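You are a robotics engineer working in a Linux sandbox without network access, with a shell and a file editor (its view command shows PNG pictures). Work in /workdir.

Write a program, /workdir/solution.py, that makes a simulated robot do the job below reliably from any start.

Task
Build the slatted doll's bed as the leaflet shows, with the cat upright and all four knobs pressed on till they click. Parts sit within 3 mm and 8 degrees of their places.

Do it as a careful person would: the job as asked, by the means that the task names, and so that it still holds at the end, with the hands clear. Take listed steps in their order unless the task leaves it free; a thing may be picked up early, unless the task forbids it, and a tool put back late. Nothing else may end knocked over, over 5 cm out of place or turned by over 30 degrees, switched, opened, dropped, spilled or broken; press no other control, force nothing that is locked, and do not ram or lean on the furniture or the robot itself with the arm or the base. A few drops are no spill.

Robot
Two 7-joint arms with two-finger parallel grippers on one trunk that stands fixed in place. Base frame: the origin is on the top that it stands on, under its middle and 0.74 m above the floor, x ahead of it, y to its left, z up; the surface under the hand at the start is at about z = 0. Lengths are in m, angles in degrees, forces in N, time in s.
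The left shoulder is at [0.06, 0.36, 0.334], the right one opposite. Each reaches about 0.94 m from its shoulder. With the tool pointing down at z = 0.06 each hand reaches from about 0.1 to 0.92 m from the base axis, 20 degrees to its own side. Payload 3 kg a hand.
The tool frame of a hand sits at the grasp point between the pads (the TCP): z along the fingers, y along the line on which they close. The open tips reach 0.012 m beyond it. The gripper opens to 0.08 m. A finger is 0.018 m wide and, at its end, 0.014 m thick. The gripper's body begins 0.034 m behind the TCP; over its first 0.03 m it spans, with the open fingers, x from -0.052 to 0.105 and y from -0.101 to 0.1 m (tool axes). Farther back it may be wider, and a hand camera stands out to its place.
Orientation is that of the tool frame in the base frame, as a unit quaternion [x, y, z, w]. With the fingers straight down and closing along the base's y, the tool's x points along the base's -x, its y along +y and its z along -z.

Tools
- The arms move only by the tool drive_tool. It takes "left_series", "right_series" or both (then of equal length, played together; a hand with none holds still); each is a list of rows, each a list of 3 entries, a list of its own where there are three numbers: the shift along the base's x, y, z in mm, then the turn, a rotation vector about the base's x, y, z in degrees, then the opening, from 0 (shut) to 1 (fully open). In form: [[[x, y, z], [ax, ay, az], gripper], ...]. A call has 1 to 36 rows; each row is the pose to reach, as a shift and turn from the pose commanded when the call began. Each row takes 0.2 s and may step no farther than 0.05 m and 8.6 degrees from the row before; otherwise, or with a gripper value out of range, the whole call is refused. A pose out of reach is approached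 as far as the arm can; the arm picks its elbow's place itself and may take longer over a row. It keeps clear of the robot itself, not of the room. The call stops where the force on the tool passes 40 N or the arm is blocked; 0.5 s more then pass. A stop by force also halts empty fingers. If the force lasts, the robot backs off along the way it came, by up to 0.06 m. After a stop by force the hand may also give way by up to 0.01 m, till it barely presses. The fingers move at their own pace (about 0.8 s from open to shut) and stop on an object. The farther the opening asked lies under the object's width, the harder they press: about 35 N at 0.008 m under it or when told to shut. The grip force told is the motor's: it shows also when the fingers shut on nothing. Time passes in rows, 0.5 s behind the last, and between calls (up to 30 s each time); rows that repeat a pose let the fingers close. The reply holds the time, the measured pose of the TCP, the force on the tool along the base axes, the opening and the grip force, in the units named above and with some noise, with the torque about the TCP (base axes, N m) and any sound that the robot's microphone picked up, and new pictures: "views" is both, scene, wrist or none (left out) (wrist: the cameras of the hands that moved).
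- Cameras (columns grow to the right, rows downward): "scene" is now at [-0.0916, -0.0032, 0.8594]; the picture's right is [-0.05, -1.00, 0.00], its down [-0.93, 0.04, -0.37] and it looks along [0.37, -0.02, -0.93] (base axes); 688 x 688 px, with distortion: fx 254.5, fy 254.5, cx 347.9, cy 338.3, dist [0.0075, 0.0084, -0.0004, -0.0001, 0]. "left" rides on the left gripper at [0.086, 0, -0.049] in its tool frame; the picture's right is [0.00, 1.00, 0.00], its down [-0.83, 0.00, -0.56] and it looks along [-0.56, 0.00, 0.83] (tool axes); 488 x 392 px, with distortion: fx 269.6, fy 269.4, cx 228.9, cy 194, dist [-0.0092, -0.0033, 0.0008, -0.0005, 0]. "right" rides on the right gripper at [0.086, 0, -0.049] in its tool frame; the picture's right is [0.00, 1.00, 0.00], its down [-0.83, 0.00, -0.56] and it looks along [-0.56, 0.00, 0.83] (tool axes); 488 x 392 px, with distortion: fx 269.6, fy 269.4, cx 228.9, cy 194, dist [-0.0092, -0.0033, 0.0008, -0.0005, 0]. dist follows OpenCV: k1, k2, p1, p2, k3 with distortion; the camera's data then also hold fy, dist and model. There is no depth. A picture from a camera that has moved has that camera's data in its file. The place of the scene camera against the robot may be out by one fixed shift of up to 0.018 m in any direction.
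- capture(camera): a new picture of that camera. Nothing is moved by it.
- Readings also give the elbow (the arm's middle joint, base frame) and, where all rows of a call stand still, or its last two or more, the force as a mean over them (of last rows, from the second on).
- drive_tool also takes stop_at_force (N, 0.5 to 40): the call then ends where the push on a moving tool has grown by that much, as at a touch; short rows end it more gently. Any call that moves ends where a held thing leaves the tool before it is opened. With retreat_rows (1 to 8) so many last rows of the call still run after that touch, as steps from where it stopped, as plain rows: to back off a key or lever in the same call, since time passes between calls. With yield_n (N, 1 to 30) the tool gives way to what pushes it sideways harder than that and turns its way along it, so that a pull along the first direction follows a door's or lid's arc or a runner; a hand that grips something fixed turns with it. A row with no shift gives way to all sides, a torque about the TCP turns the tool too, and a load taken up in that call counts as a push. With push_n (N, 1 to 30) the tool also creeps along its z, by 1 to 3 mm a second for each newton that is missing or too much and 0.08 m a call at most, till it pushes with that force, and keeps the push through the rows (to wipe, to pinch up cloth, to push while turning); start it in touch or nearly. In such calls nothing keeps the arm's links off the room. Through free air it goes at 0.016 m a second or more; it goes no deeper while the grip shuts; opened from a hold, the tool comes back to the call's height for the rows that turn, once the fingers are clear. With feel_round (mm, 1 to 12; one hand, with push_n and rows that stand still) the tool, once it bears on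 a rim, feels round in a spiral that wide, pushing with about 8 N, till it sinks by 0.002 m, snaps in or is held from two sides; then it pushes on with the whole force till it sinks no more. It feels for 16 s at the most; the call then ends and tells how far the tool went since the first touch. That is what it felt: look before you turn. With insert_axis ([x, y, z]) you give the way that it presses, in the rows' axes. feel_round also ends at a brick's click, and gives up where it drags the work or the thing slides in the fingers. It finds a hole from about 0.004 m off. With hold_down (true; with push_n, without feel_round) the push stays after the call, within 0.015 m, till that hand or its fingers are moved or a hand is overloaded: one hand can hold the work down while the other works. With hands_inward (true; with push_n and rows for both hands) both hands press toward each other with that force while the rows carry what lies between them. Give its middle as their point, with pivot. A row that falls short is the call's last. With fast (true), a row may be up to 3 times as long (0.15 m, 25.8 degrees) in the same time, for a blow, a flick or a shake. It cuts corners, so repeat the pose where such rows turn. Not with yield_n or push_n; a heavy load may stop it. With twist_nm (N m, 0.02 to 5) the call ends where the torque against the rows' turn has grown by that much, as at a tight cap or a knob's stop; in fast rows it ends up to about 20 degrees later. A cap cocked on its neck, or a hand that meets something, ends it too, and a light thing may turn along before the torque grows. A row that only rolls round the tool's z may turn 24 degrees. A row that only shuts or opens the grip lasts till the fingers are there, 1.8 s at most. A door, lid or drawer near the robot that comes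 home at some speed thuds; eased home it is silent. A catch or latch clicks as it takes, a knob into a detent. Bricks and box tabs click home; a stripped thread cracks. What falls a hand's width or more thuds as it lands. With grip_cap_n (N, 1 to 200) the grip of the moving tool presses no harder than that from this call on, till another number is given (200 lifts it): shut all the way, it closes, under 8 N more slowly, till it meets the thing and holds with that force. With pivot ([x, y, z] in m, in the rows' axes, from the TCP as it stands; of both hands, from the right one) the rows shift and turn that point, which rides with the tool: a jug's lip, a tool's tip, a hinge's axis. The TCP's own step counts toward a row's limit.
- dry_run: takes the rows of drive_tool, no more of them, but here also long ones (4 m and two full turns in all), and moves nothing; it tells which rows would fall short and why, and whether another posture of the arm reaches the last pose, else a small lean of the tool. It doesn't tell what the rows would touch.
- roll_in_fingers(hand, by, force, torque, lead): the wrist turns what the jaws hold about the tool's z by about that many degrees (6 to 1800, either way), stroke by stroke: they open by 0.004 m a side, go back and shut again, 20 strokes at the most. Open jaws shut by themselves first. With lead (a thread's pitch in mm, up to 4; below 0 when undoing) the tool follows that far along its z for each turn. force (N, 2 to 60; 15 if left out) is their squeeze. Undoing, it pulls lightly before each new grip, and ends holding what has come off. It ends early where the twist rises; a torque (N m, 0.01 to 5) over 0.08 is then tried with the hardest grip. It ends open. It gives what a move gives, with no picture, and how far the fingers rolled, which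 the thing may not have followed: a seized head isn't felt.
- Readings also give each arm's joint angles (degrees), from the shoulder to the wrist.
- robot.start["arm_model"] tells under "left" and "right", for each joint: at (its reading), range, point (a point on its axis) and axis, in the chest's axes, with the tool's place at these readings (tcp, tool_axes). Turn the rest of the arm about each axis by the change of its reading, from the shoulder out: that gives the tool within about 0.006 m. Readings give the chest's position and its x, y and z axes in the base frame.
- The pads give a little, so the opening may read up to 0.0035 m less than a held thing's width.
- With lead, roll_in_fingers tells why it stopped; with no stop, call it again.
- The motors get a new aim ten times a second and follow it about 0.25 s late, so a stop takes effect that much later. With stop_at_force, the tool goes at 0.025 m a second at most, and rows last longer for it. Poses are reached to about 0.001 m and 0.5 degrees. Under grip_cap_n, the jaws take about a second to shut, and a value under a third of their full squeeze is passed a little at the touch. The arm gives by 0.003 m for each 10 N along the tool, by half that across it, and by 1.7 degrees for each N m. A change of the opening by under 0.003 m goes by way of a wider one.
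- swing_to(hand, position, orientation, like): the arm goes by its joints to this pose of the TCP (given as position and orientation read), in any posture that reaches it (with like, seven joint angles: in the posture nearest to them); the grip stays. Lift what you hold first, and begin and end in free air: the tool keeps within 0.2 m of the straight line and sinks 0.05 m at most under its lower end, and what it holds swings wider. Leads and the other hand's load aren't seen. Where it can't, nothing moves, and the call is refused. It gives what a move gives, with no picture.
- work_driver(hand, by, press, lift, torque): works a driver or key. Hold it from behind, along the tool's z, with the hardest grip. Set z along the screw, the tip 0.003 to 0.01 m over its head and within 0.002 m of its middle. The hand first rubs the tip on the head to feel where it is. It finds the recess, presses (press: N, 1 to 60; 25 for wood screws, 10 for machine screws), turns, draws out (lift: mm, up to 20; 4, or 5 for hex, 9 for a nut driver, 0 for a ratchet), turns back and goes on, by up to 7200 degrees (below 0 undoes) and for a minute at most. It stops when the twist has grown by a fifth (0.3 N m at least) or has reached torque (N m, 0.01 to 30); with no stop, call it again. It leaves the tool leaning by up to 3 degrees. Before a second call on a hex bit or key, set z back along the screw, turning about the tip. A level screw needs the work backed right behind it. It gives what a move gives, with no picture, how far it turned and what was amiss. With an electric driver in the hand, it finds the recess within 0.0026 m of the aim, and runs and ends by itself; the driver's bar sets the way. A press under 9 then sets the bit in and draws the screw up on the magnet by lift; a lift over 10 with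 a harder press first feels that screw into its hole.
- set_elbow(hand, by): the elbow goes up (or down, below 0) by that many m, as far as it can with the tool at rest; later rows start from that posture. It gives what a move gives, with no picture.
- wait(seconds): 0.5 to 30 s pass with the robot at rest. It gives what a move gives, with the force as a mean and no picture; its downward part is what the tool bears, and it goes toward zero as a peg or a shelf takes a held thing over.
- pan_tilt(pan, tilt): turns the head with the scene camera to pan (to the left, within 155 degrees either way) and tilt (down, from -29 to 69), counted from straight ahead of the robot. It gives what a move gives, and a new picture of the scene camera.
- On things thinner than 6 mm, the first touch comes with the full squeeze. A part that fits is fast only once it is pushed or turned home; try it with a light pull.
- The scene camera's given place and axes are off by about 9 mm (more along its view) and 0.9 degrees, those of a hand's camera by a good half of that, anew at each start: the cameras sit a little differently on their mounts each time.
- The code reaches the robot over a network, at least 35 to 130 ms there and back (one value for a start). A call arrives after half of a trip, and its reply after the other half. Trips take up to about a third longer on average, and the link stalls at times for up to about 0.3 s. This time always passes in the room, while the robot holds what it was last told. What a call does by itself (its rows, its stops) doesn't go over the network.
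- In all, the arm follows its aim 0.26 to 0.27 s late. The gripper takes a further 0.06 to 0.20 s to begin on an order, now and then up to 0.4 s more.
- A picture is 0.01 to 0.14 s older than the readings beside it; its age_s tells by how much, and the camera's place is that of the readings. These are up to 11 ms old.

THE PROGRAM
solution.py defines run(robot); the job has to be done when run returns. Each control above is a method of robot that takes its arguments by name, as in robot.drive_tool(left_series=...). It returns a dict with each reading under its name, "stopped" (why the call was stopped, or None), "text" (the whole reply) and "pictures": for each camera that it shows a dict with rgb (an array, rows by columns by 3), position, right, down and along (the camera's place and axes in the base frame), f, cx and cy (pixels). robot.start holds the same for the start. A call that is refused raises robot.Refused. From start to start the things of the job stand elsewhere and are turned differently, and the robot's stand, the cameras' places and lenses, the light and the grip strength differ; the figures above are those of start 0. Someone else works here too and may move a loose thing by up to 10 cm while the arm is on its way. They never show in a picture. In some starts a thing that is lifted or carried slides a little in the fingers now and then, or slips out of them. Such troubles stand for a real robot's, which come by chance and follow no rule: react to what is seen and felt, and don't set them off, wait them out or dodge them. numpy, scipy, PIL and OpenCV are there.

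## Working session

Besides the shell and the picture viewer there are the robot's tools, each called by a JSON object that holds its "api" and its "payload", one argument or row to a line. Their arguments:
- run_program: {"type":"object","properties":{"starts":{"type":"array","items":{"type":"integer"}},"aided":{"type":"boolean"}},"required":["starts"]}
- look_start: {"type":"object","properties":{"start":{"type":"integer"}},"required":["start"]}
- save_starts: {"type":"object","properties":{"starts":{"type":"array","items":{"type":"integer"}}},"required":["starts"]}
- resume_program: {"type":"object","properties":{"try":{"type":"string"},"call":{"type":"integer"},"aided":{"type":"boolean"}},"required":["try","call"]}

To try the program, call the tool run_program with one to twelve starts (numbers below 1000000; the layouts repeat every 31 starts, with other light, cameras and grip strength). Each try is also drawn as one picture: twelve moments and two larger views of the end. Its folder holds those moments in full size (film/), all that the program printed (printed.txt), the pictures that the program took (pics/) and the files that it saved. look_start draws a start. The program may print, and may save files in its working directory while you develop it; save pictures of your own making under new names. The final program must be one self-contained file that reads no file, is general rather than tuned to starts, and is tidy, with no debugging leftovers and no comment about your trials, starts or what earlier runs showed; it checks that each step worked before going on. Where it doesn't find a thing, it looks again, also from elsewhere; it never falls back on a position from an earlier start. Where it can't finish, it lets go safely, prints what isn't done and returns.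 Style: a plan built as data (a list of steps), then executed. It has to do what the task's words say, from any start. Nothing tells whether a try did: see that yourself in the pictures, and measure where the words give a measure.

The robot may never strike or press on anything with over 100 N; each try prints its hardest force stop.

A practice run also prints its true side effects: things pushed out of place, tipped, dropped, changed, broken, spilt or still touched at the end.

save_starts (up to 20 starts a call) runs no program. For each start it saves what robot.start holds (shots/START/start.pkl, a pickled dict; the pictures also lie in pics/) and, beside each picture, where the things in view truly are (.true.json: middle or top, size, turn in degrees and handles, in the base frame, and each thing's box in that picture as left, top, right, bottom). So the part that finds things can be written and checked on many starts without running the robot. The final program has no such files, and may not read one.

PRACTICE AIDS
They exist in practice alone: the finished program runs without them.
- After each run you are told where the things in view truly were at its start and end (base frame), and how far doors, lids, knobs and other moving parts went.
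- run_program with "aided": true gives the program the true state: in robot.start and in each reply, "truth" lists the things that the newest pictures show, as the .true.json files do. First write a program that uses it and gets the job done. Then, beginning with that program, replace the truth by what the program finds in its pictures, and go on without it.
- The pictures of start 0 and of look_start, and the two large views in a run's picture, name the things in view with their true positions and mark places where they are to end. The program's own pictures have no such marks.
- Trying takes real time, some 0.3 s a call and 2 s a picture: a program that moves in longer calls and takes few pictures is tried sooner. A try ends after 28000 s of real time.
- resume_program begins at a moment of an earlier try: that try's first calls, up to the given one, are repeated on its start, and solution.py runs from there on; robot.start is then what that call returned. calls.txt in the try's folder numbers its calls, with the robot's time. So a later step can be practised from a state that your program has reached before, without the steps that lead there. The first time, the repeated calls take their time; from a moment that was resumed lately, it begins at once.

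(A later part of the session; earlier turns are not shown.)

View /workdir/tmp/a.png

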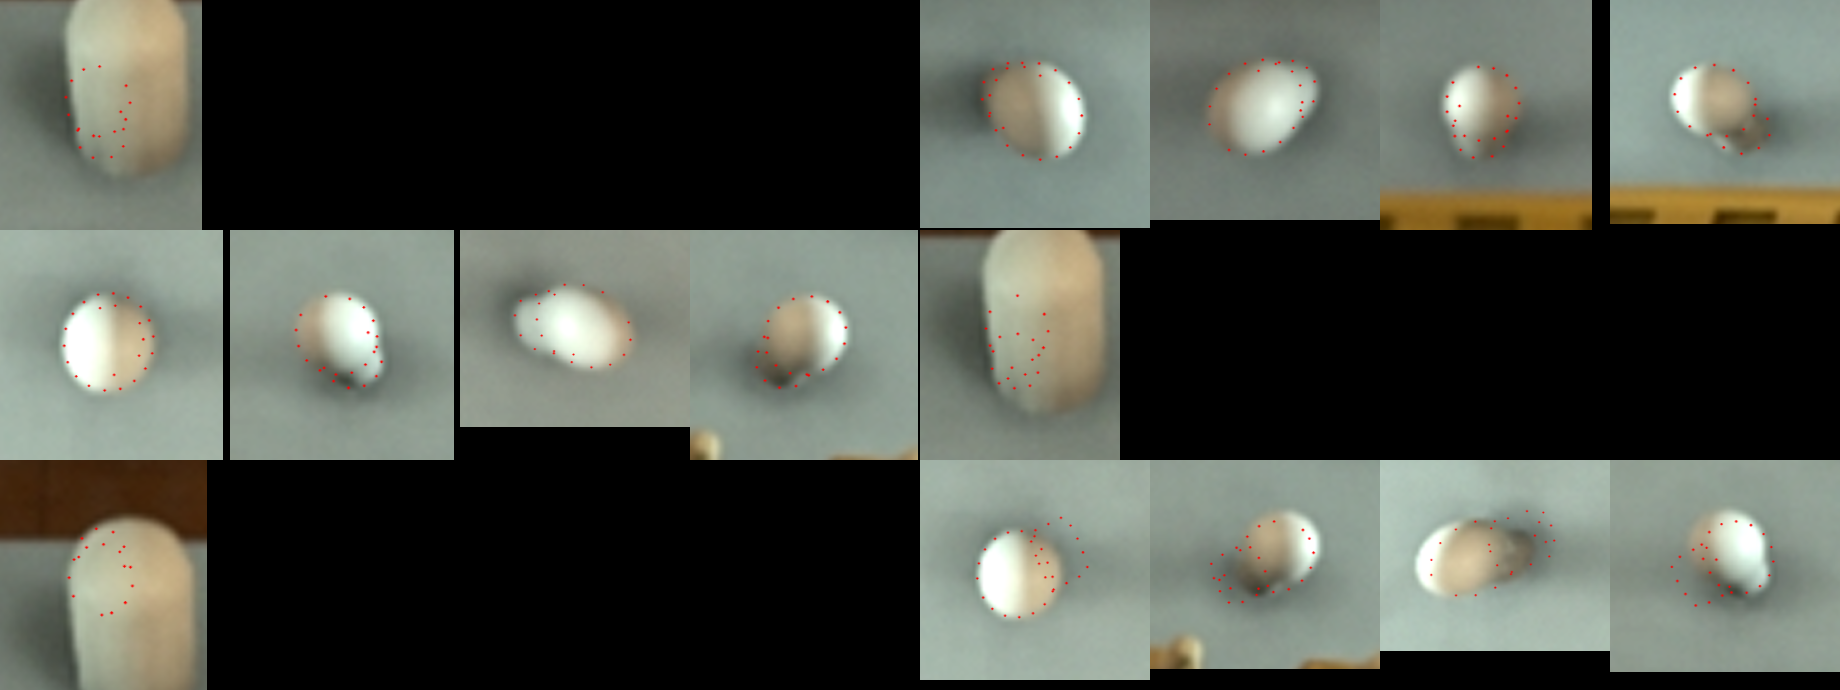

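```bash
cd /workdir && cat build.sh && wc -l src/* && cat src/a_head.py src/b_kin.py src/c_boxes.py
```

```text
#!/bin/bash
# usage: build.sh exp FILE | dev [FILE] | final
cd /workdir
case $1 in
 exp) cat src/[a-y]_*.py $2 tmp/dev_log.py > solution.py;;
 dev) cat src/[a-z]_*.py $2 tmp/dev_log.py > solution.py;;
 final) cat src/[a-z]_*.py | grep -v '#DEV$' > solution.py;;
esac
python -m py_compile solution.py && wc -l solution.py
   90 src/a_head.py
   73 src/b_kin.py
  131 src/c_boxes.py
  189 src/d_shape.py
  207 src/e_view.py
  107 src/f_reach.py
   83 src/g_rig.py
   52 src/h_calibrate.py
  147 src/i_find.py
   81 src/j_bench.py
 1160 total
"""Builds the slatted doll's bed with two arms, guided by the hand cameras and the force readings."""
import functools
import itertools

import cv2
import numpy as np
from scipy import ndimage
from scipy.optimize import least_squares
from scipy.spatial.transform import Rotation

HANDS = ("left", "right")
OTHER = {"left": "right", "right": "left"}
MM = 0.001
VERBOSE = 0  #DEV


class Trouble(Exception):
    """A step did not go as planned."""


# ---------------------------------------------------------------- poses (4 x 4 matrices)

def pose(position=(0, 0, 0), axes=np.eye(3)):
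    out = np.eye(4)
    out[:3, :3], out[:3, 3] = axes, position
    return out


def shift(x=0.0, y=0.0, z=0.0):
    return pose((x, y, z))


def axes_about(axis, radians):
    """Rotation matrices about axis 0, 1 or 2, for one angle or an array of them."""
    radians = np.asarray(radians, float)
    i, j = (axis + 1) % 3, (axis + 2) % 3
    out = np.zeros(radians.shape + (3, 3))
    out[..., axis, axis] = 1
    out[..., i, i] = out[..., j, j] = np.cos(radians)
    out[..., j, i] = np.sin(radians)
    out[..., i, j] = -out[..., j, i]
    return out


def turn(axis, degrees):
    return pose(axes=axes_about("xyz".index(axis), np.radians(degrees)))


def twist(values):
    """The pose for a shift (m) and a rotation vector (radians)."""
    return pose(values[:3], cv2.Rodrigues(np.array(values[3:6], float))[0])


def inverse(a):
    return pose(-a[:3, :3].T @ a[:3, 3], a[:3, :3].T)


def apply(a, points):
    return np.asarray(points, float) @ a[:3, :3].T + a[:3, 3]


def unit(vectors):
    vectors = np.asarray(vectors, float)
    return vectors / np.maximum(np.linalg.norm(vectors, axis=-1, keepdims=True), 1e-12)


def difference(a, b):
    """The shift (m) and the rotation vector (degrees), in base axes, that take pose a to pose b."""
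    return b[:3, 3] - a[:3, 3], Rotation.from_matrix(b[:3, :3] @ a[:3, :3].T).as_rotvec(degrees=True)


def apart(a, b):
    """Distance (m) and angle (degrees) between two poses."""
    return tuple(float(np.linalg.norm(v)) for v in difference(a, b))


def between(a, b, share):
    step, spin = difference(a, b)
    return pose(a[:3, 3] + share * step, Rotation.from_rotvec(share * spin, degrees=True).as_matrix() @ a[:3, :3])


def yaw_of(a):
    return float(np.degrees(np.arctan2(a[1, 0], a[0, 0])))


def wrap(degrees, period=360.0):
    return (degrees + period / 2) % period - period / 2


DOWN = turn("y", 180)


# ---------------------------------------------------------------- the arms' geometry

SIDE = {"left": -1.0, "right": 1.0}
SHOULDER = {"left": np.array([0.06, 0.36, 0.334]), "right": np.array([0.06, -0.36, 0.334])}
UPPER_ARM = np.array([0.0825, 0, 0.316])
FOREARM = np.array([-0.0825, 0, 0.384])
WRIST_TO_TOOL = np.array([-0.088, 0, 0.207])
JOINT_LOW = np.array([-164.0, -99, -164, 6, -164, -33, -209])
JOINT_HIGH = np.array([164.0, 99, 164, 170, 164, 160, 119])
JOINT_COMFORT = np.array([20.0, 20, 20, 10, 20, 15, 20])


def link_poses(hand, joints):
    """For rows of joint angles in degrees, the pose of the link after each joint; the last is the tool's."""
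    q = np.radians(np.atleast_2d(joints))
    links, axes, point = np.tile(np.eye(4), (len(q), 7, 1, 1)), np.eye(3), SHOULDER[hand]
    for k, offset in enumerate((None, None, None, UPPER_ARM, FOREARM, None, WRIST_TO_TOOL)):
        point = point if offset is None else point + axes @ offset
        axes = axes @ (axes_about(1, q[:, k]) if k % 2 else axes_about(2, SIDE[hand] * q[:, k]))
        links[:, k, :3, :3], links[:, k, :3, 3] = axes, point
    return links


def tool_pose(hand, joints):
    return link_poses(hand, joints)[0, 6]


def postures(hand, tool, step=4.0):
    """Rows of joint angles, within the joints' ranges, that put the tool at this pose."""
    side = SIDE[hand]
    q7 = np.radians(np.arange(JOINT_LOW[6] + 1, JOINT_HIGH[6], step))
    hand_axes = tool[:3, :3] @ axes_about(2, -side * q7)
    reach = tool[:3, 3] - hand_axes @ WRIST_TO_TOOL - SHOULDER[hand]
    upper, fore = np.linalg.norm(UPPER_ARM), np.linalg.norm(FOREARM)
    cosine = ((reach ** 2).sum(1) - upper ** 2 - fore ** 2) / (2 * upper * fore)
    q4 = np.arctan2(*UPPER_ARM[::2]) - np.arctan2(*FOREARM[::2]) + np.arccos(np.clip(cosine, -1, 1))
    in_forearm = axes_about(1, -q4) @ UPPER_ARM + FOREARM
    in_hand = np.einsum("nji,nj->ni", hand_axes, reach)
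    sine = -in_hand[:, 1] / np.where(np.abs(in_forearm[:, 0]) < 1e-9, 1e-9, in_forearm[:, 0])
    keep = (np.abs(cosine) < 1) & (np.abs(sine) <= 1)
    q7, q4, hand_axes, in_forearm, in_hand, sine = (
        np.concatenate([v[keep]] * 2) for v in (q7, q4, hand_axes, in_forearm, in_hand, sine))
    q5 = np.arcsin(sine)
    q5[len(q5) // 2:] = np.pi - q5[len(q5) // 2:]
    q6 = np.arctan2(in_forearm[:, 0] * np.cos(q5), in_forearm[:, 2]) - np.arctan2(in_hand[:, 0], in_hand[:, 2])
    arm = hand_axes @ axes_about(1, -q6) @ axes_about(2, -q5) @ axes_about(1, -q4)
    rows = []
    for lean in (1, -1):
        q1 = np.arctan2(lean * arm[:, 1, 2], lean * arm[:, 0, 2])
        q2 = lean * np.arccos(np.clip(arm[:, 2, 2], -1, 1))
        q3 = np.arctan2(lean * arm[:, 2, 1], -lean * arm[:, 2, 0])
        rows.append(np.degrees(np.stack([side * q1, q2, side * q3, q4, side * q5, q6, q7], 1)))
    rows = np.concatenate(rows)
    middle = (JOINT_LOW + JOINT_HIGH) / 2
    rows = wrap(rows - middle) + middle
    return rows[((rows > JOINT_LOW) & (rows < JOINT_HIGH)).all(1)]


def strain(joints):
    """How awkward postures are: near the joints' ends, twisted, or with the wrist nearly straight."""
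    room = np.minimum(joints - JOINT_LOW, JOINT_HIGH - joints)
    return ((np.maximum(0, 1 - room / JOINT_COMFORT) ** 2).sum(-1) * 8 + (joints[..., 2] / 45) ** 2
            + (joints[..., 4] / 110) ** 2 + np.maximum(0, 1 - joints[..., 3] / 50) * 4)


def nearest_posture(hand, tool, joints):
    """The posture for this pose that the arm would come to from these joint angles, or None."""
    rows = postures(hand, tool, 2.0)
    if not len(rows):
        return None
    return rows[((((rows - joints) / 25) ** 2).sum(1) + strain(rows)).argmin()]


# ---------------------------------------------------------------- boxes: what takes up room and hides things

class Boxes:
    """Boxes by pose and half size, each with a rounded skin of its own thickness."""

    def __init__(self, where=(), half=(), skin=0.0):
        self.where = np.reshape(np.asarray(where, float), (-1, 4, 4))
        self.half = np.reshape(np.asarray(half, float), (-1, 3))
        self.skin = np.zeros(len(self.half)) + skin

    def __len__(self):
        return len(self.half)

    def __getitem__(self, index):
        return Boxes(self.where[index], self.half[index], self.skin[index])

    def __add__(self, other):
        return Boxes(np.concatenate([self.where, other.where]), np.concatenate([self.half, other.half]),
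                     np.concatenate([self.skin, other.skin]))

    def grown(self, by):
        return Boxes(self.where, self.half, self.skin + by)

    def moved(self, poses):
        """The boxes at one pose, or at each of several in turn."""
        poses = np.reshape(poses, (-1, 1, 4, 4))
        return Boxes(poses @ self.where, np.tile(self.half, (len(poses), 1)), np.tile(self.skin, len(poses)))


def joined(boxes):
    return sum(boxes, Boxes())


def box(low, high, skin=0.0):
    """A box between two corners, in mm."""
    corners = np.array([low, high]) * MM
    return Boxes(shift(*corners.mean(0)), np.abs(corners[1] - corners[0]) / 2, skin * MM)


def rod(start, end, radius):
    """A rod with round ends between two points, in mm."""
    start, end = np.array(start) * MM, np.array(end) * MM
    axes = Rotation.align_vectors([end - start], [(0, 0, 1)])[0].as_matrix()
    return Boxes(pose((start + end) / 2, axes), (0, 0, np.linalg.norm(end - start) / 2), radius * MM)


def nearest_within(where, half, points):
    own = np.einsum("...ji,...j->...i", where[..., :3, :3], points - where[..., :3, 3])
    return where[..., :3, 3] + np.einsum("...ij,...j->...i", where[..., :3, :3], np.clip(own, -half, half))


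def gaps(one, two, far=0.03):
    """For each of the first boxes, the room between it and the second ones: below 0 where they meet."""
    out = np.full(len(one), far)
    if not len(one) or not len(two):
        return out
    middles = one.where[:, :3, 3]
    own = (middles - two.where[:, None, :3, 3]) @ two.where[:, :3, :3]
    rough = np.linalg.norm(np.maximum(np.abs(own) - two.half[:, None], 0), axis=2) - two.skin[:, None]
    j, i = np.nonzero(rough - np.linalg.norm(one.half, axis=1) - one.skin < far)
    a, b = one[i], two[j]
    on_b = b.where[:, :3, 3]
    for _ in range(3):
        on_a = nearest_within(a.where, a.half, on_b)
        on_b = nearest_within(b.where, b.half, on_a)
    axes_a, axes_b = a.where[:, :3, :3].transpose(0, 2, 1), b.where[:, :3, :3].transpose(0, 2, 1)
    crossed = np.cross(axes_a[:, :, None], axes_b[:, None]).reshape(-1, 9, 3)
    ways = np.concatenate([axes_a, axes_b, crossed, (on_b - on_a)[:, None]], 1)
    lengths = np.linalg.norm(ways, axis=2)
    room = (np.abs(ways @ (b.where[:, :3, 3:] - a.where[:, :3, 3:]))
            - np.abs(ways @ a.where[:, :3, :3]) @ a.half[:, :, None]
            - np.abs(ways @ b.where[:, :3, :3]) @ b.half[:, :, None])[..., 0]
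    room = np.where(lengths > 1e-6, room / np.maximum(lengths, 1e-6), -1).max(1)
    np.minimum.at(out, i, room - a.skin - b.skin)
    return out


def hidden(points, eye, boxes, slack=0.0):
    """Which of the points lie behind one of the boxes, seen from the eye."""
    out = np.zeros(len(points), bool)
    rays = points - eye
    lengths = np.linalg.norm(rays, axis=1)
    short = 1 - (max(slack, 0) * 2 + 0.5 * MM) / lengths
    half = boxes.half + boxes.skin[:, None] + slack
    towards, sizes = boxes.where[:, :3, 3] - eye, np.linalg.norm(half, axis=1)
    along = towards @ (rays / lengths[:, None]).T
    aside = (towards ** 2).sum(1)[:, None] - along ** 2
    j, i = np.nonzero((aside < sizes[:, None] ** 2) & (along > -sizes[:, None]) & (along < lengths + sizes[:, None]))
    axes = boxes.where[:, :3, :3]
    start, way = -np.einsum("bji,bj->bi", axes, towards)[j], np.einsum("bji,bj->bi", axes[j], rays[i])
    way[np.abs(way) < 1e-9] = 1e-9
    one, two = (-half[j] - start) / way, (half[j] - start) / way
    enter, leave = np.minimum(one, two).max(1), np.maximum(one, two).min(1)
    out[i[(enter < leave) & (enter > 0) & (enter < short[i])]] = True
    return out


# ---------------------------------------------------------------- the robot's body

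MOUNT = shift(0.086, 0, -0.049) @ turn("y", -34.2) @ turn("z", 90)
TABLE = box((-400, -2000, -300), (1200, 2000, 0))
MAST = box((-70, -25, 70), (70, 25, 106), 2) + rod((0, 0, 0), (0, 0, 35), 46) + rod((0, 0, 100), (-160, 0, 850), 17)
PEDESTAL = (box((-154, -85, 0), (25, 85, 12), 10) + box((-110, -25, 0), (10, 25, 25), 60)
            + rod((0, 0, 0), (0, 0, 270), 64))
PEDESTALS = joined(PEDESTAL.moved(shift(*SHOULDER[hand][:2])) for hand in HANDS)
LINKS = {0: rod((0, -70, 0), (0, 70, 0), 62),
         2: rod((0, 0, 0), (0, 0, 220), 62) + rod((0, 0, 220), (82, 0, 316), 62),
         3: rod((0, -55, 0), (0, 55, 0), 58) + rod((0, 0, 0), (-82, 0, 100), 62),
         4: (rod((0, 0, -280), (0, 0, -220), 60) + rod((0, 50, -200), (0, 85, -30), 42)
             + rod((0, 0, 0), (0, 80, 0), 52)),
         5: rod((0, 0, 0), (-88, 0, 0), 48)}
WRIST = rod((0, 0, -130), (0, 0, -255), 47)
PALM = (box((-18, -97, -145), (18, 97, -38), 4) + box((-52, -18, -82), (-20, 18, -42))
        + box((-14, -14, -27), (14, 14, 1)).moved(MOUNT) + rod((25, 0, -92), (85, 0, -72), 7))
FINGER = (box((-9, 0, -5.5), (9, 14.5, 12)) + box((-10.5, 13, -34), (10.5, 26.5, -22))
          + box((-10, -10, -36), (10, 0, -2)).moved(shift(0, 0.0145, 0.012) @ turn("x", 19.4)))


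def finger_boxes(opening):
    return FINGER.moved([shift(y=opening / 2), turn("z", 180) @ shift(y=opening / 2)])


def hand_boxes(opening):
    return finger_boxes(opening) + PALM + WRIST.grown(0.004)


def arm_boxes(hand, joints, links=tuple(LINKS)):
    poses = link_poses(hand, joints)
    return joined(LINKS[k].moved(poses[:, k]) for k in links)
```

```bash
cd /workdir && cat src/d_shape.py src/e_view.py
```

```text
# ---------------------------------------------------------------- shapes (given in mm, kept in m)

CORNERS = np.array(list(itertools.product((-1.0, 1.0), repeat=3)))
STAR = unit(np.concatenate([CORNERS, np.eye(3), -np.eye(3)]))


class Shape:
    """Convex pieces that give outlines, lines that show on faces, and boxes that take up room."""

    def __init__(self):
        self.hulls, self.lines, self.boxes, self.cores = [], [], Boxes(), Boxes()

    def corners(self):
        return np.concatenate([apply(at, CORNERS * half) for at, half in zip(self.boxes.where, self.boxes.half)])

    def middle(self):
        return (self.corners.min(0) + self.corners.max(0)) / 2

    def radius(self):
        return float(np.linalg.norm(self.corners - self.middle, axis=1).max())

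    def room(self, low, high):
        self.boxes, self.cores = self.boxes + box(low, high), self.cores + box(low, high)
        return self

    def block(self, low, high, bevel=0.0):
        self.room(low, high)
        middle, half = self.boxes.where[-1, :3, 3], self.boxes.half[-1]
        inner = half - bevel * MM
        fan = unit([d for d in itertools.product((0, 1), repeat=3) if any(d)]) * bevel * MM
        self.hulls.append(middle + (CORNERS[:, None] * (inner + fan)).reshape(-1, 3))
        for k, s, t in itertools.product(range(3), (-1, 1), (-1, 1)):
            along, first, second = np.roll(np.eye(3), -k, 0) * [[1], [s], [t]]
            centre = middle + (first + second) * (inner + 0.707 * bevel * MM)
            self.lines.append((centre - along * inner, centre + along * inner, first, second))
        return self

    def lathe(self, profile):
        """A convex solid about z, given as (radius, height) pairs."""
        radius, height = np.array(profile, float).T
        widest = radius.max()
        self.room((-widest, -widest, height.min()), (widest, widest, height.max()))
        self.cores.half[-1] *= 0.65
        self.hulls.append(np.concatenate([circle(0, 0, z, r) for r, z in profile]) * MM)
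        return self

    def line(self, points, face, closed=False):
        points = np.array(points, float) * MM
        for a, b in zip(points, np.roll(points, -1, 0) if closed else points[1:]):
            self.lines.append((a, b, np.array(face, float), np.array(face, float)))
        return self

    def edges(self, eye, focal, spacing=3.0):
        """Points and directions along the edges that show from this eye, some pixels apart."""
        starts, ends = [np.zeros((0, 3))], [np.zeros((0, 3))]
        if self.lines:
            a, b, first, second = (np.array(v) for v in zip(*self.lines))
            to_eye = unit(eye - (a + b) / 2)
            shows = np.minimum((to_eye * first).sum(1), (to_eye * second).sum(1)) > 0.12
            starts.append(a[shows])
            ends.append(b[shows])
        for hull in self.hulls:
            ahead = unit(hull.mean(0) - eye)
            across = unit(np.cross(ahead, np.eye(3)[np.abs(ahead).argmin()]))
            seen = (hull - eye) @ np.array([across, np.cross(ahead, across), ahead]).T
            flat = seen[:, :2] / np.maximum(seen[:, 2:], 0.005) * 1000
            order = cv2.convexHull(flat.astype(np.float32), returnPoints=False)[:, 0]
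            starts.append(hull[order])
            ends.append(hull[np.roll(order, -1)])
        a, b = np.concatenate(starts), np.concatenate(ends)
        pixels = focal * np.linalg.norm(unit(b - eye) - unit(a - eye), axis=1)
        total = np.concatenate([[0], np.cumsum(pixels)])
        marks = np.arange(spacing / 2, total[-1], spacing)
        index = np.searchsorted(total, marks) - 1
        share = (marks - total[index]) / pixels[index]
        return a[index] + share[:, None] * (b - a)[index], unit(b - a)[index]


def circle(x, y, z, radius, count=24):
    angles = np.linspace(0, 2 * np.pi, count, endpoint=False)
    return np.stack([x + radius * np.cos(angles), y + radius * np.sin(angles), np.full(count, float(z))], 1)


def rectangle(x, y, z, half_x, half_y):
    return [(x + a * half_x, y + b * half_y, z) for a, b in ((-1, -1), (1, -1), (1, 1), (-1, 1))]


UP, UNDER = (0, 0, 1), (0, 0, -1)
FRAME_TOP = 50.0
POST_X, POST_Y = 117.0, 72.0
LATH_XS = (-80.0, -40.0, 0.0, 40.0, 80.0)
SLAT_YS = (-40.5, -13.5, 13.5, 40.5)


def frame_shape():
    """The bed frame on the table: x runs from the head to the foot."""
    shape, z = Shape(), FRAME_TOP
    for s, t in itertools.product((-1, 1), repeat=2):
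        x, y = s * POST_X, t * POST_Y
        shape.room((x - 13, y - 13, 0), (x + 13, y + 13, z)).line(rectangle(x, y, z, 6.5, 6.5), UP, True)
        shape.line([(x + 13 * s, y - 13 * t, z), (x + 13 * s, y + 13 * t, z), (x - 13 * s, y + 13 * t, z)], UP)
    for s in (-1, 1):
        shape.room((-104, s * POST_Y - 10, 24), (104, s * POST_Y + 10, z))
        shape.room((s * POST_X - 10, -59, 24), (s * POST_X + 10, 59, z))
        shape.line([(-104, s * 82, z), (104, s * 82, z)], UP)
        for x in (107, 127):
            shape.line([(s * x, -59, z), (s * x, 59, z)], UP)
        shape.line([(x + dx, s * y, z) for x in LATH_XS
                    for dx, y in ((-10.5, 62), (-10.5, 74), (10.5, 74), (10.5, 62))], UP)
    for y in SLAT_YS:
        shape.line(rectangle(-POST_X, y, z, 4.5, 10.5), UP, True)
    return shape.line(rectangle(POST_X, 0, z, 3.5, 52.5), UP, True)


def bar_shape(thick, long, high, bevel=1.0):
    return Shape().block((-thick / 2, -long / 2, 0), (thick / 2, long / 2, high), bevel)


def post_shape(shoulder):
    shape = Shape().block((-6, -6, 0), (6, 6, 16), 0.6).block((-11, -11, 15), (11, 11, shoulder), 1.0)
    return shape.lathe([(4, shoulder - 1), (4, shoulder + 23.6), (2.6, shoulder + 25.6)])


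def rail_shape(groove):
    shape = bar_shape(26.3, 176, 16.2, 1.2).line(rectangle(0, 0, 0, groove / 2, 54), UNDER, True)
    for y in (-POST_Y, POST_Y):
        shape.line(circle(0, y, 16.2, 4.7), UP, True).line(circle(0, y, 0, 4.7), UNDER, True)
    return shape


def ball_shape():
    angles = np.radians(np.linspace(-45, 89, 10))
    shape = Shape().lathe([(9.5, 0), (9.5, 12)]).lathe(list(zip(13 * np.cos(angles), 21 + 13 * np.sin(angles))))
    return shape.line(circle(0, 0, 0, 4.3), UNDER, True)


def cap_shape():
    return Shape().lathe([(12, 0), (12, 14.2), (7.7, 18.3)]).line(circle(0, 0, 0, 4.3), UNDER, True)


def holder_shape():
    shape = Shape().block((-104, -85.6, 0), (97, 85.6, 18), 1.5)
    for x in (26, 78):
        shape.line(rectangle(x, 62, 18, 7, 7), UP, True)
    return shape


def leaflet_shape():
    """A sheet that leans back, away from the robot, over its foot."""
    shape, sheet = Shape(), shift(x=-0.0965) @ turn("y", 27)
    lines = [[(0, -210, 301), (0, -210, 4), (0, 210, 4), (0, 210, 301)]]
    for points in lines + [[(0, -202, z), (0, 202, z)] for z in (101, 189)]:
        shape.line(apply(sheet, np.array(points) * MM) / MM, -sheet[:3, 0])
    shape.boxes = box((0, -210, 0), (60, 210, 301)).moved(sheet) + box((-20, -210, 0), (97, 210, 150))
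    return shape


class Kind:
    """A kind of thing: its shape and paint, in how many ways it is alike when turned about its z, and the
    tilts about its y and x in which it can rest on a level."""

    def __init__(self, name, shape, paint, alike=1, tilts=((0, 0),)):
        self.name, self.shape, self.paint, self.alike = name, shape, paint, alike
        points = np.concatenate(shape.hulls or [shape.corners])
        rests = [turn("y", about_y) @ turn("x", about_x) for about_y, about_x in tilts]
        self.rests = [shift(z=-apply(rest, points)[:, 2].min()) @ rest for rest in rests]


ROUND = 24
FRAME = Kind("frame", frame_shape(), "orange")
HOLDER = Kind("holder", holder_shape(), "brown")
LEAFLET = Kind("leaflet", leaflet_shape(), None)
LATH = Kind("lath", bar_shape(20, 147, 12), "pale", 2, ((0, 0), (90, 0)))
SLAT = Kind("slat", bar_shape(8, 20, 108), "orange", 2, ((0, 0), (90, 0), (0, 90)))
PANEL = Kind("panel", bar_shape(6, 104, 68), "purple", 2, ((0, 0), (90, 0)))
TALL_POST = Kind("tall post", post_shape(100), "orange", 4, ((0, 0), (90, 0)))
SHORT_POST = Kind("short post", post_shape(60), "orange", 4, ((0, 0), (90, 0)))
HEAD_RAIL = Kind("head rail", rail_shape(10), "orange", 2, ((0, 0), (90, 0), (180, 0)))
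FOOT_RAIL = Kind("foot rail", rail_shape(8), "white", 2, ((0, 0), (90, 0), (180, 0)))
BALL = Kind("ball knob", ball_shape(), "white", ROUND, ((0, 0), (80.4, 0)))
CAP = Kind("flat knob", cap_shape(), "pink", ROUND, ((0, 0), (90, 0), (180, 0)))
SOCKETS = {TALL_POST: [shift(x * MM, 0.062, 0.006) for x in (-78, -26)],
           SLAT: [shift(x * MM, 0, 0.006) for x in (-78, -26, 26, 78)],
           PANEL: [shift(-0.002, -0.063, 0.006) @ turn("z", 90)]}


# ---------------------------------------------------------------- pictures and fitting shapes to them

TO_LINEAR = ((np.arange(256) / 255) ** 2.2).astype(np.float32)


PAINTS = {"orange": ((0.76, -1.8, 0), (0.38, 0.9, 9)), "pale": ((0.37, -0.55, 0.3), (0.17, 0.25, 1.5)),
          "brown": ((0.68, -0.5, -0.8), (0.2, 0.3, 1.5)), "purple": ((0.47, 0.65, 0), (0.35, 0.35, 9)),
          "pink": ((1.05, 0.22, 0), (0.45, 0.25, 9)), "white": ((0.18, -0.11, 0.75), (0.17, 0.2, 0.6)),
          "table": ((0, 0, 0), (0.24, 0.3, 9))}


class Camera:
    """What has been learnt of a camera: how it sits on its mount, and the tint that the table has in it."""

    def __init__(self):
        self.mount_error, self.tints = np.zeros(6), []


class View:
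    """A picture from a hand's camera. What is learnt of that camera later on applies to it as well."""

    def __init__(self, picture, source, tool, body):
        axes = Rotation.from_matrix(np.array([picture["right"], picture["down"], picture["along"]]).T).as_matrix()
        self.lens, self.source, self.body = picture, source, body
        self.light = TO_LINEAR[picture["rgb"]]
        self.tool = pose(tool[:3, 3], axes @ MOUNT[:3, :3].T)
        self.nominal = self.tool @ MOUNT
        if self.nominal[2, 3] > 0.33:
            source.tints.append(np.median(self.log_colours()[:260:4, ::4].reshape(-1, 3), 0))

    @property
    def camera(self):
        return self.nominal @ twist(self.source.mount_error)

    def log_colours(self):
        """Per pixel the logarithms of red to green, of blue to green and of the brightness."""
        mix = np.float32([[1, -1, 0], [0, -1, 1], [1 / 3] * 3])
        return cv2.transform(np.log(cv2.GaussianBlur(self.light, (0, 0), 0.8) + 0.003), mix)

    def colours(self):
        """The same, as differences from the table round about, which takes out the light and the camera's cast."""
        colours = self.log_colours()
        small, tint = colours[4::8, 4::8].copy(), np.median(self.source.tints, 0).astype(np.float32)
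        table = np.zeros_like(small) + np.float32([tint[0], tint[1], np.median(small[..., 2])])
        width = min(0.05 * self.lens["f"] / self.nominal[2, 3] / 8, 12)
        for spread in ((0.17, 0.2, 9), (0.1, 0.12, 0.5), (0.08, 0.1, 0.35)):
            weight = np.exp(-0.5 * (((small - table) / np.float32(spread)) ** 2).sum(2, keepdims=True))
            table = ((cv2.GaussianBlur(small * weight, (0, 0), width) + 0.01 * table)
                     / (cv2.GaussianBlur(weight, (0, 0), width)[..., None] + 0.01))
        return colours - cv2.resize(table, colours.shape[1::-1])

    def uncovered(self, boxes):
        """A mask of the pixels that show neither these boxes nor the robot."""
        boxes, mask = boxes + self.body, np.ones(self.light.shape[:2], np.float32)
        own = CORNERS[:, None] * boxes.half[:, None, None] + boxes.skin[:, None, None, None] * STAR
        where = inverse(self.camera) @ boxes.where
        for seen in own.reshape(len(boxes), -1, 3) @ where[:, :3, :3].transpose(0, 2, 1) + where[:, None, :3, 3]:
            if seen[:, 2].max() > 0.01:
                pixels = seen[:, :2] / np.maximum(seen[:, 2:], 0.01) * self.lens["f"] + [self.lens["cx"], self.lens["cy"]]
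                cv2.fillConvexPoly(mask, cv2.convexHull(pixels.round().astype(np.int32)), 0)
        return mask

    def edge_field(self):
        """Per pixel, the doubled angle across the edge there as a vector: about 1 long on an edge of any contrast."""
        soft = cv2.GaussianBlur(np.log(self.light + 0.01), (0, 0), 0.7)
        across, down = (cv2.Scharr(soft, -1, *way, scale=1 / 32) for way in ((1, 0), (0, 1)))
        xx, yy, xy = (across * across).sum(2), (down * down).sum(2), (across * down).sum(2)
        level = 1.6 * cv2.GaussianBlur(xx + yy, (0, 0), 1.6) + 4 * np.median(xx + yy) + 0.001
        return np.dstack([xx - yy, 2 * xy]) / level[..., None]

    def project(self, points, camera=None):
        """Pixels of points in the base frame; far outside the picture for points that it can't show."""
        seen = apply(inverse(self.camera if camera is None else camera), points)
        depth = np.maximum(seen[..., 2], 0.005)
        a, b = np.clip(seen[..., 0] / depth, -2, 2), np.clip(seen[..., 1] / depth, -2, 2)
        a = np.where(seen[..., 2] > 0.005, a, 2.0)
        k1, k2, p1, p2 = self.lens["dist"][:4]
        r2 = a * a + b * b
        bulge = 1 + k1 * r2 + k2 * r2 * r2
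        u = self.lens["f"] * (a * bulge + 2 * p1 * a * b + p2 * (r2 + 2 * a * a)) + self.lens["cx"]
        v = self.lens["fy"] * (b * bulge + p1 * (r2 + 2 * b * b) + 2 * p2 * a * b) + self.lens["cy"]
        return np.stack([u, v], -1)

    def inside(self, pixels, border=2):
        height, width = self.light.shape[:2]
        return ((pixels >= border) & (pixels < [width - 1 - border, height - 1 - border])).all(-1)


def likeness(colours, paint):
    """How much colours, as differences from the table's, look like a paint: from 0 to 1."""
    middle, spread = np.float32(PAINTS[paint])
    return 1 / (1 + (((colours - middle) / spread) ** 2).sum(-1) ** 3)


def sample(image, pixels, method=cv2.INTER_LINEAR):
    """The image's values at a two-dimensional array of pixels."""
    pixels = pixels.astype(np.float32)
    return cv2.remap(image, pixels[..., 0], pixels[..., 1], method, borderMode=cv2.BORDER_REPLICATE)


def visible_edges(view, shape, at, blockers, spacing=3.0):
    """Edge points (in the shape's axes) that the view shows, their pixels and their normals in the picture."""
    eye = view.camera[:3, 3]
    own_eye = apply(inverse(at), eye)
    points, tangents = shape.edges(own_eye, view.lens["f"], spacing)
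    world = apply(at, points)
    pixels = view.project(world)
    run = view.project(apply(at, points + 1e-4 * tangents)) - pixels
    keep = view.inside(pixels) & (np.abs(run).max(1) > 0)
    keep[keep] = ~hidden(points[keep], own_eye, shape.cores, -0.4 * MM)
    keep[keep] = ~hidden(world[keep], eye, view.body + blockers, 0.7 * MM)
    run = unit(run[keep])
    return points[keep], pixels[keep], np.stack([-run[:, 1], run[:, 0]], 1)


def contrast_across(view, pixels, normals, reach):
    """The change of colour at quarter pixels along each normal, up to reach to both sides."""
    steps = np.arange(-reach - 1.0, reach + 1.01, 0.25)
    lines = pixels[:, None] + steps[None, :, None] * normals[:, None]
    along = normals[:, None, ::-1] * [1, -1]
    profile = sum(sample(view.light, lines + k * along, cv2.INTER_CUBIC) for k in (-1, 0, 1)) / 3
    profile /= np.sqrt(np.maximum(profile.mean(1, keepdims=True), 0) + 0.01)
    return steps[2:-2], np.linalg.norm(profile[:, 4:] - profile[:, :-4], axis=2)


def match_edges(view, pixels, normals, reach):
    """How far along its normal each point's edge is in the picture, and how much that is worth (0 to 1)."""
    steps, change = contrast_across(view, pixels, normals, reach)
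    middle = change[:, 2:-2]
    peaks = (middle >= change[:, 1:-3]) & (middle >= change[:, 3:-1])
    merit = peaks * np.sqrt(middle) * np.exp(-0.7 * (steps[2:-2] / reach) ** 2)
    rows, best = np.arange(len(pixels)), merit.argmax(1) + 2
    before, top, after = change[rows, best - 2], change[rows, best], change[rows, best + 2]
    offset = steps[best] + np.clip(0.25 * (before - after) / np.minimum(before - 2 * top + after, -1e-6), -0.3, 0.3)
    return offset, np.clip((top - 0.015) / 0.06, 0, 1) * (merit.max(1) > 0)


def fit(model, spread, reaches=(3.0, 2.0, 1.5)):
    """Fits parameters, expected at zero with this spread, to the edges in pictures.

    model(values) lists (view, camera pose, shape, its pose, boxes in the way).
    Returns the values, their covariance and the share of the edges that the pictures bear out.
    """
    spread = np.array(spread, float)
    values, information, agreement = np.zeros(len(spread)), np.eye(len(spread)), 0.0
    for reach in reaches:
        matches = []
        for view, camera, shape, at, blockers in model(values * spread):
            seen_at = view.camera @ inverse(camera) @ at
            points, pixels, normals = visible_edges(view, shape, seen_at, blockers.moved(seen_at @ inverse(at)))
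            offset, worth = match_edges(view, pixels, normals, reach) if len(points) else (np.zeros(0),) * 2
            matches.append((points, pixels + offset[:, None] * normals, normals, worth))
        worth = np.concatenate([m[3] for m in matches])
        if worth.sum() < 6:
            return values * spread, np.diag(spread ** 2), 0.0

        def misses(x):
            return np.concatenate([((view.project(apply(at, points), camera) - aim) * normals).sum(1)
                                   for (view, camera, _, at, _), (points, aim, normals, _) in
                                   zip(model(x * spread), matches)])

        miss = misses(values)
        slopes = np.stack([misses(values + 1e-3 * e) - miss for e in np.eye(len(values))], 1) / 1e-3
        step = np.zeros(len(values))
        for scale in np.geomspace(reach / 2, reach / 5, 6):
            weight = worth / (1 + ((miss + slopes @ step) / scale) ** 2) ** 1.5
            information = (slopes.T * weight) @ slopes + np.eye(len(values))
            step = -np.linalg.solve(information, slopes.T @ (weight * miss) + values)
        values = values + step
        agreement = float((np.sqrt(worth) * (np.abs(miss + slopes @ step) < 0.8)).mean())
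    return values * spread, np.linalg.inv(information) * np.outer(spread, spread), agreement


def search(views, shape, at, blockers, reach, turn_reach=0.0, step=None, doubt=8):
    """Slides a shape over the level and turns it about the upright; gives the pose whose edges suit best.

    The score is a mean over the edge points in view and so many more (doubt) that count for nothing.
    """
    middle = apply(at, shape.middle)
    pixel_sizes = [np.linalg.norm(view.nominal[:3, 3] - middle) / view.lens["f"] for view in views]
    step = step or max(reach / 8, 0.6 * min(pixel_sizes))
    line = np.arange(-np.ceil(reach / step), np.ceil(reach / step) + 1) * step
    slides = np.stack(np.meshgrid(line, line), -1).reshape(-1, 2)
    lever = np.linalg.norm((apply(at, shape.corners) - middle)[:, :2], axis=1).max()
    count = int(np.ceil(np.radians(turn_reach) * lever / (1.5 * step)))
    turned = [shift(*middle) @ turn("z", angle) @ shift(*-middle) @ at
              for angle in np.linspace(-turn_reach, turn_reach, 2 * count + 1)]
    total, counts = np.zeros((len(turned), len(slides))), np.full((len(turned), 1), doubt)
    for view, pixel in zip(views, pixel_sizes):
        field = None
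        for k, candidate in enumerate(turned):
            points, pixels, normals = visible_edges(view, shape, candidate, blockers, max(2, shape.radius / pixel / 16))
            if not len(points):
                continue
            if field is None:
                field = cv2.GaussianBlur(view.edge_field, (0, 0), max(0.3, 0.5 * step / pixel))
            world = apply(candidate, points)
            slopes = np.stack([view.project(world + 1e-3 * e) - pixels for e in np.eye(3)[:2]], 1) / 1e-3
            doubled = np.stack([normals[:, 0] ** 2 - normals[:, 1] ** 2, 2 * normals[:, 0] * normals[:, 1]], 1)
            total[k] += np.einsum("psk,pk->s", sample(field, pixels[:, None] + slides @ slopes), np.float32(doubled))
            counts[k] += len(points)
    i, j = np.unravel_index((total / counts).argmax(), total.shape)
    return shift(*slides[j]) @ turned[i], float(total[i, j] / counts[i, 0])
```

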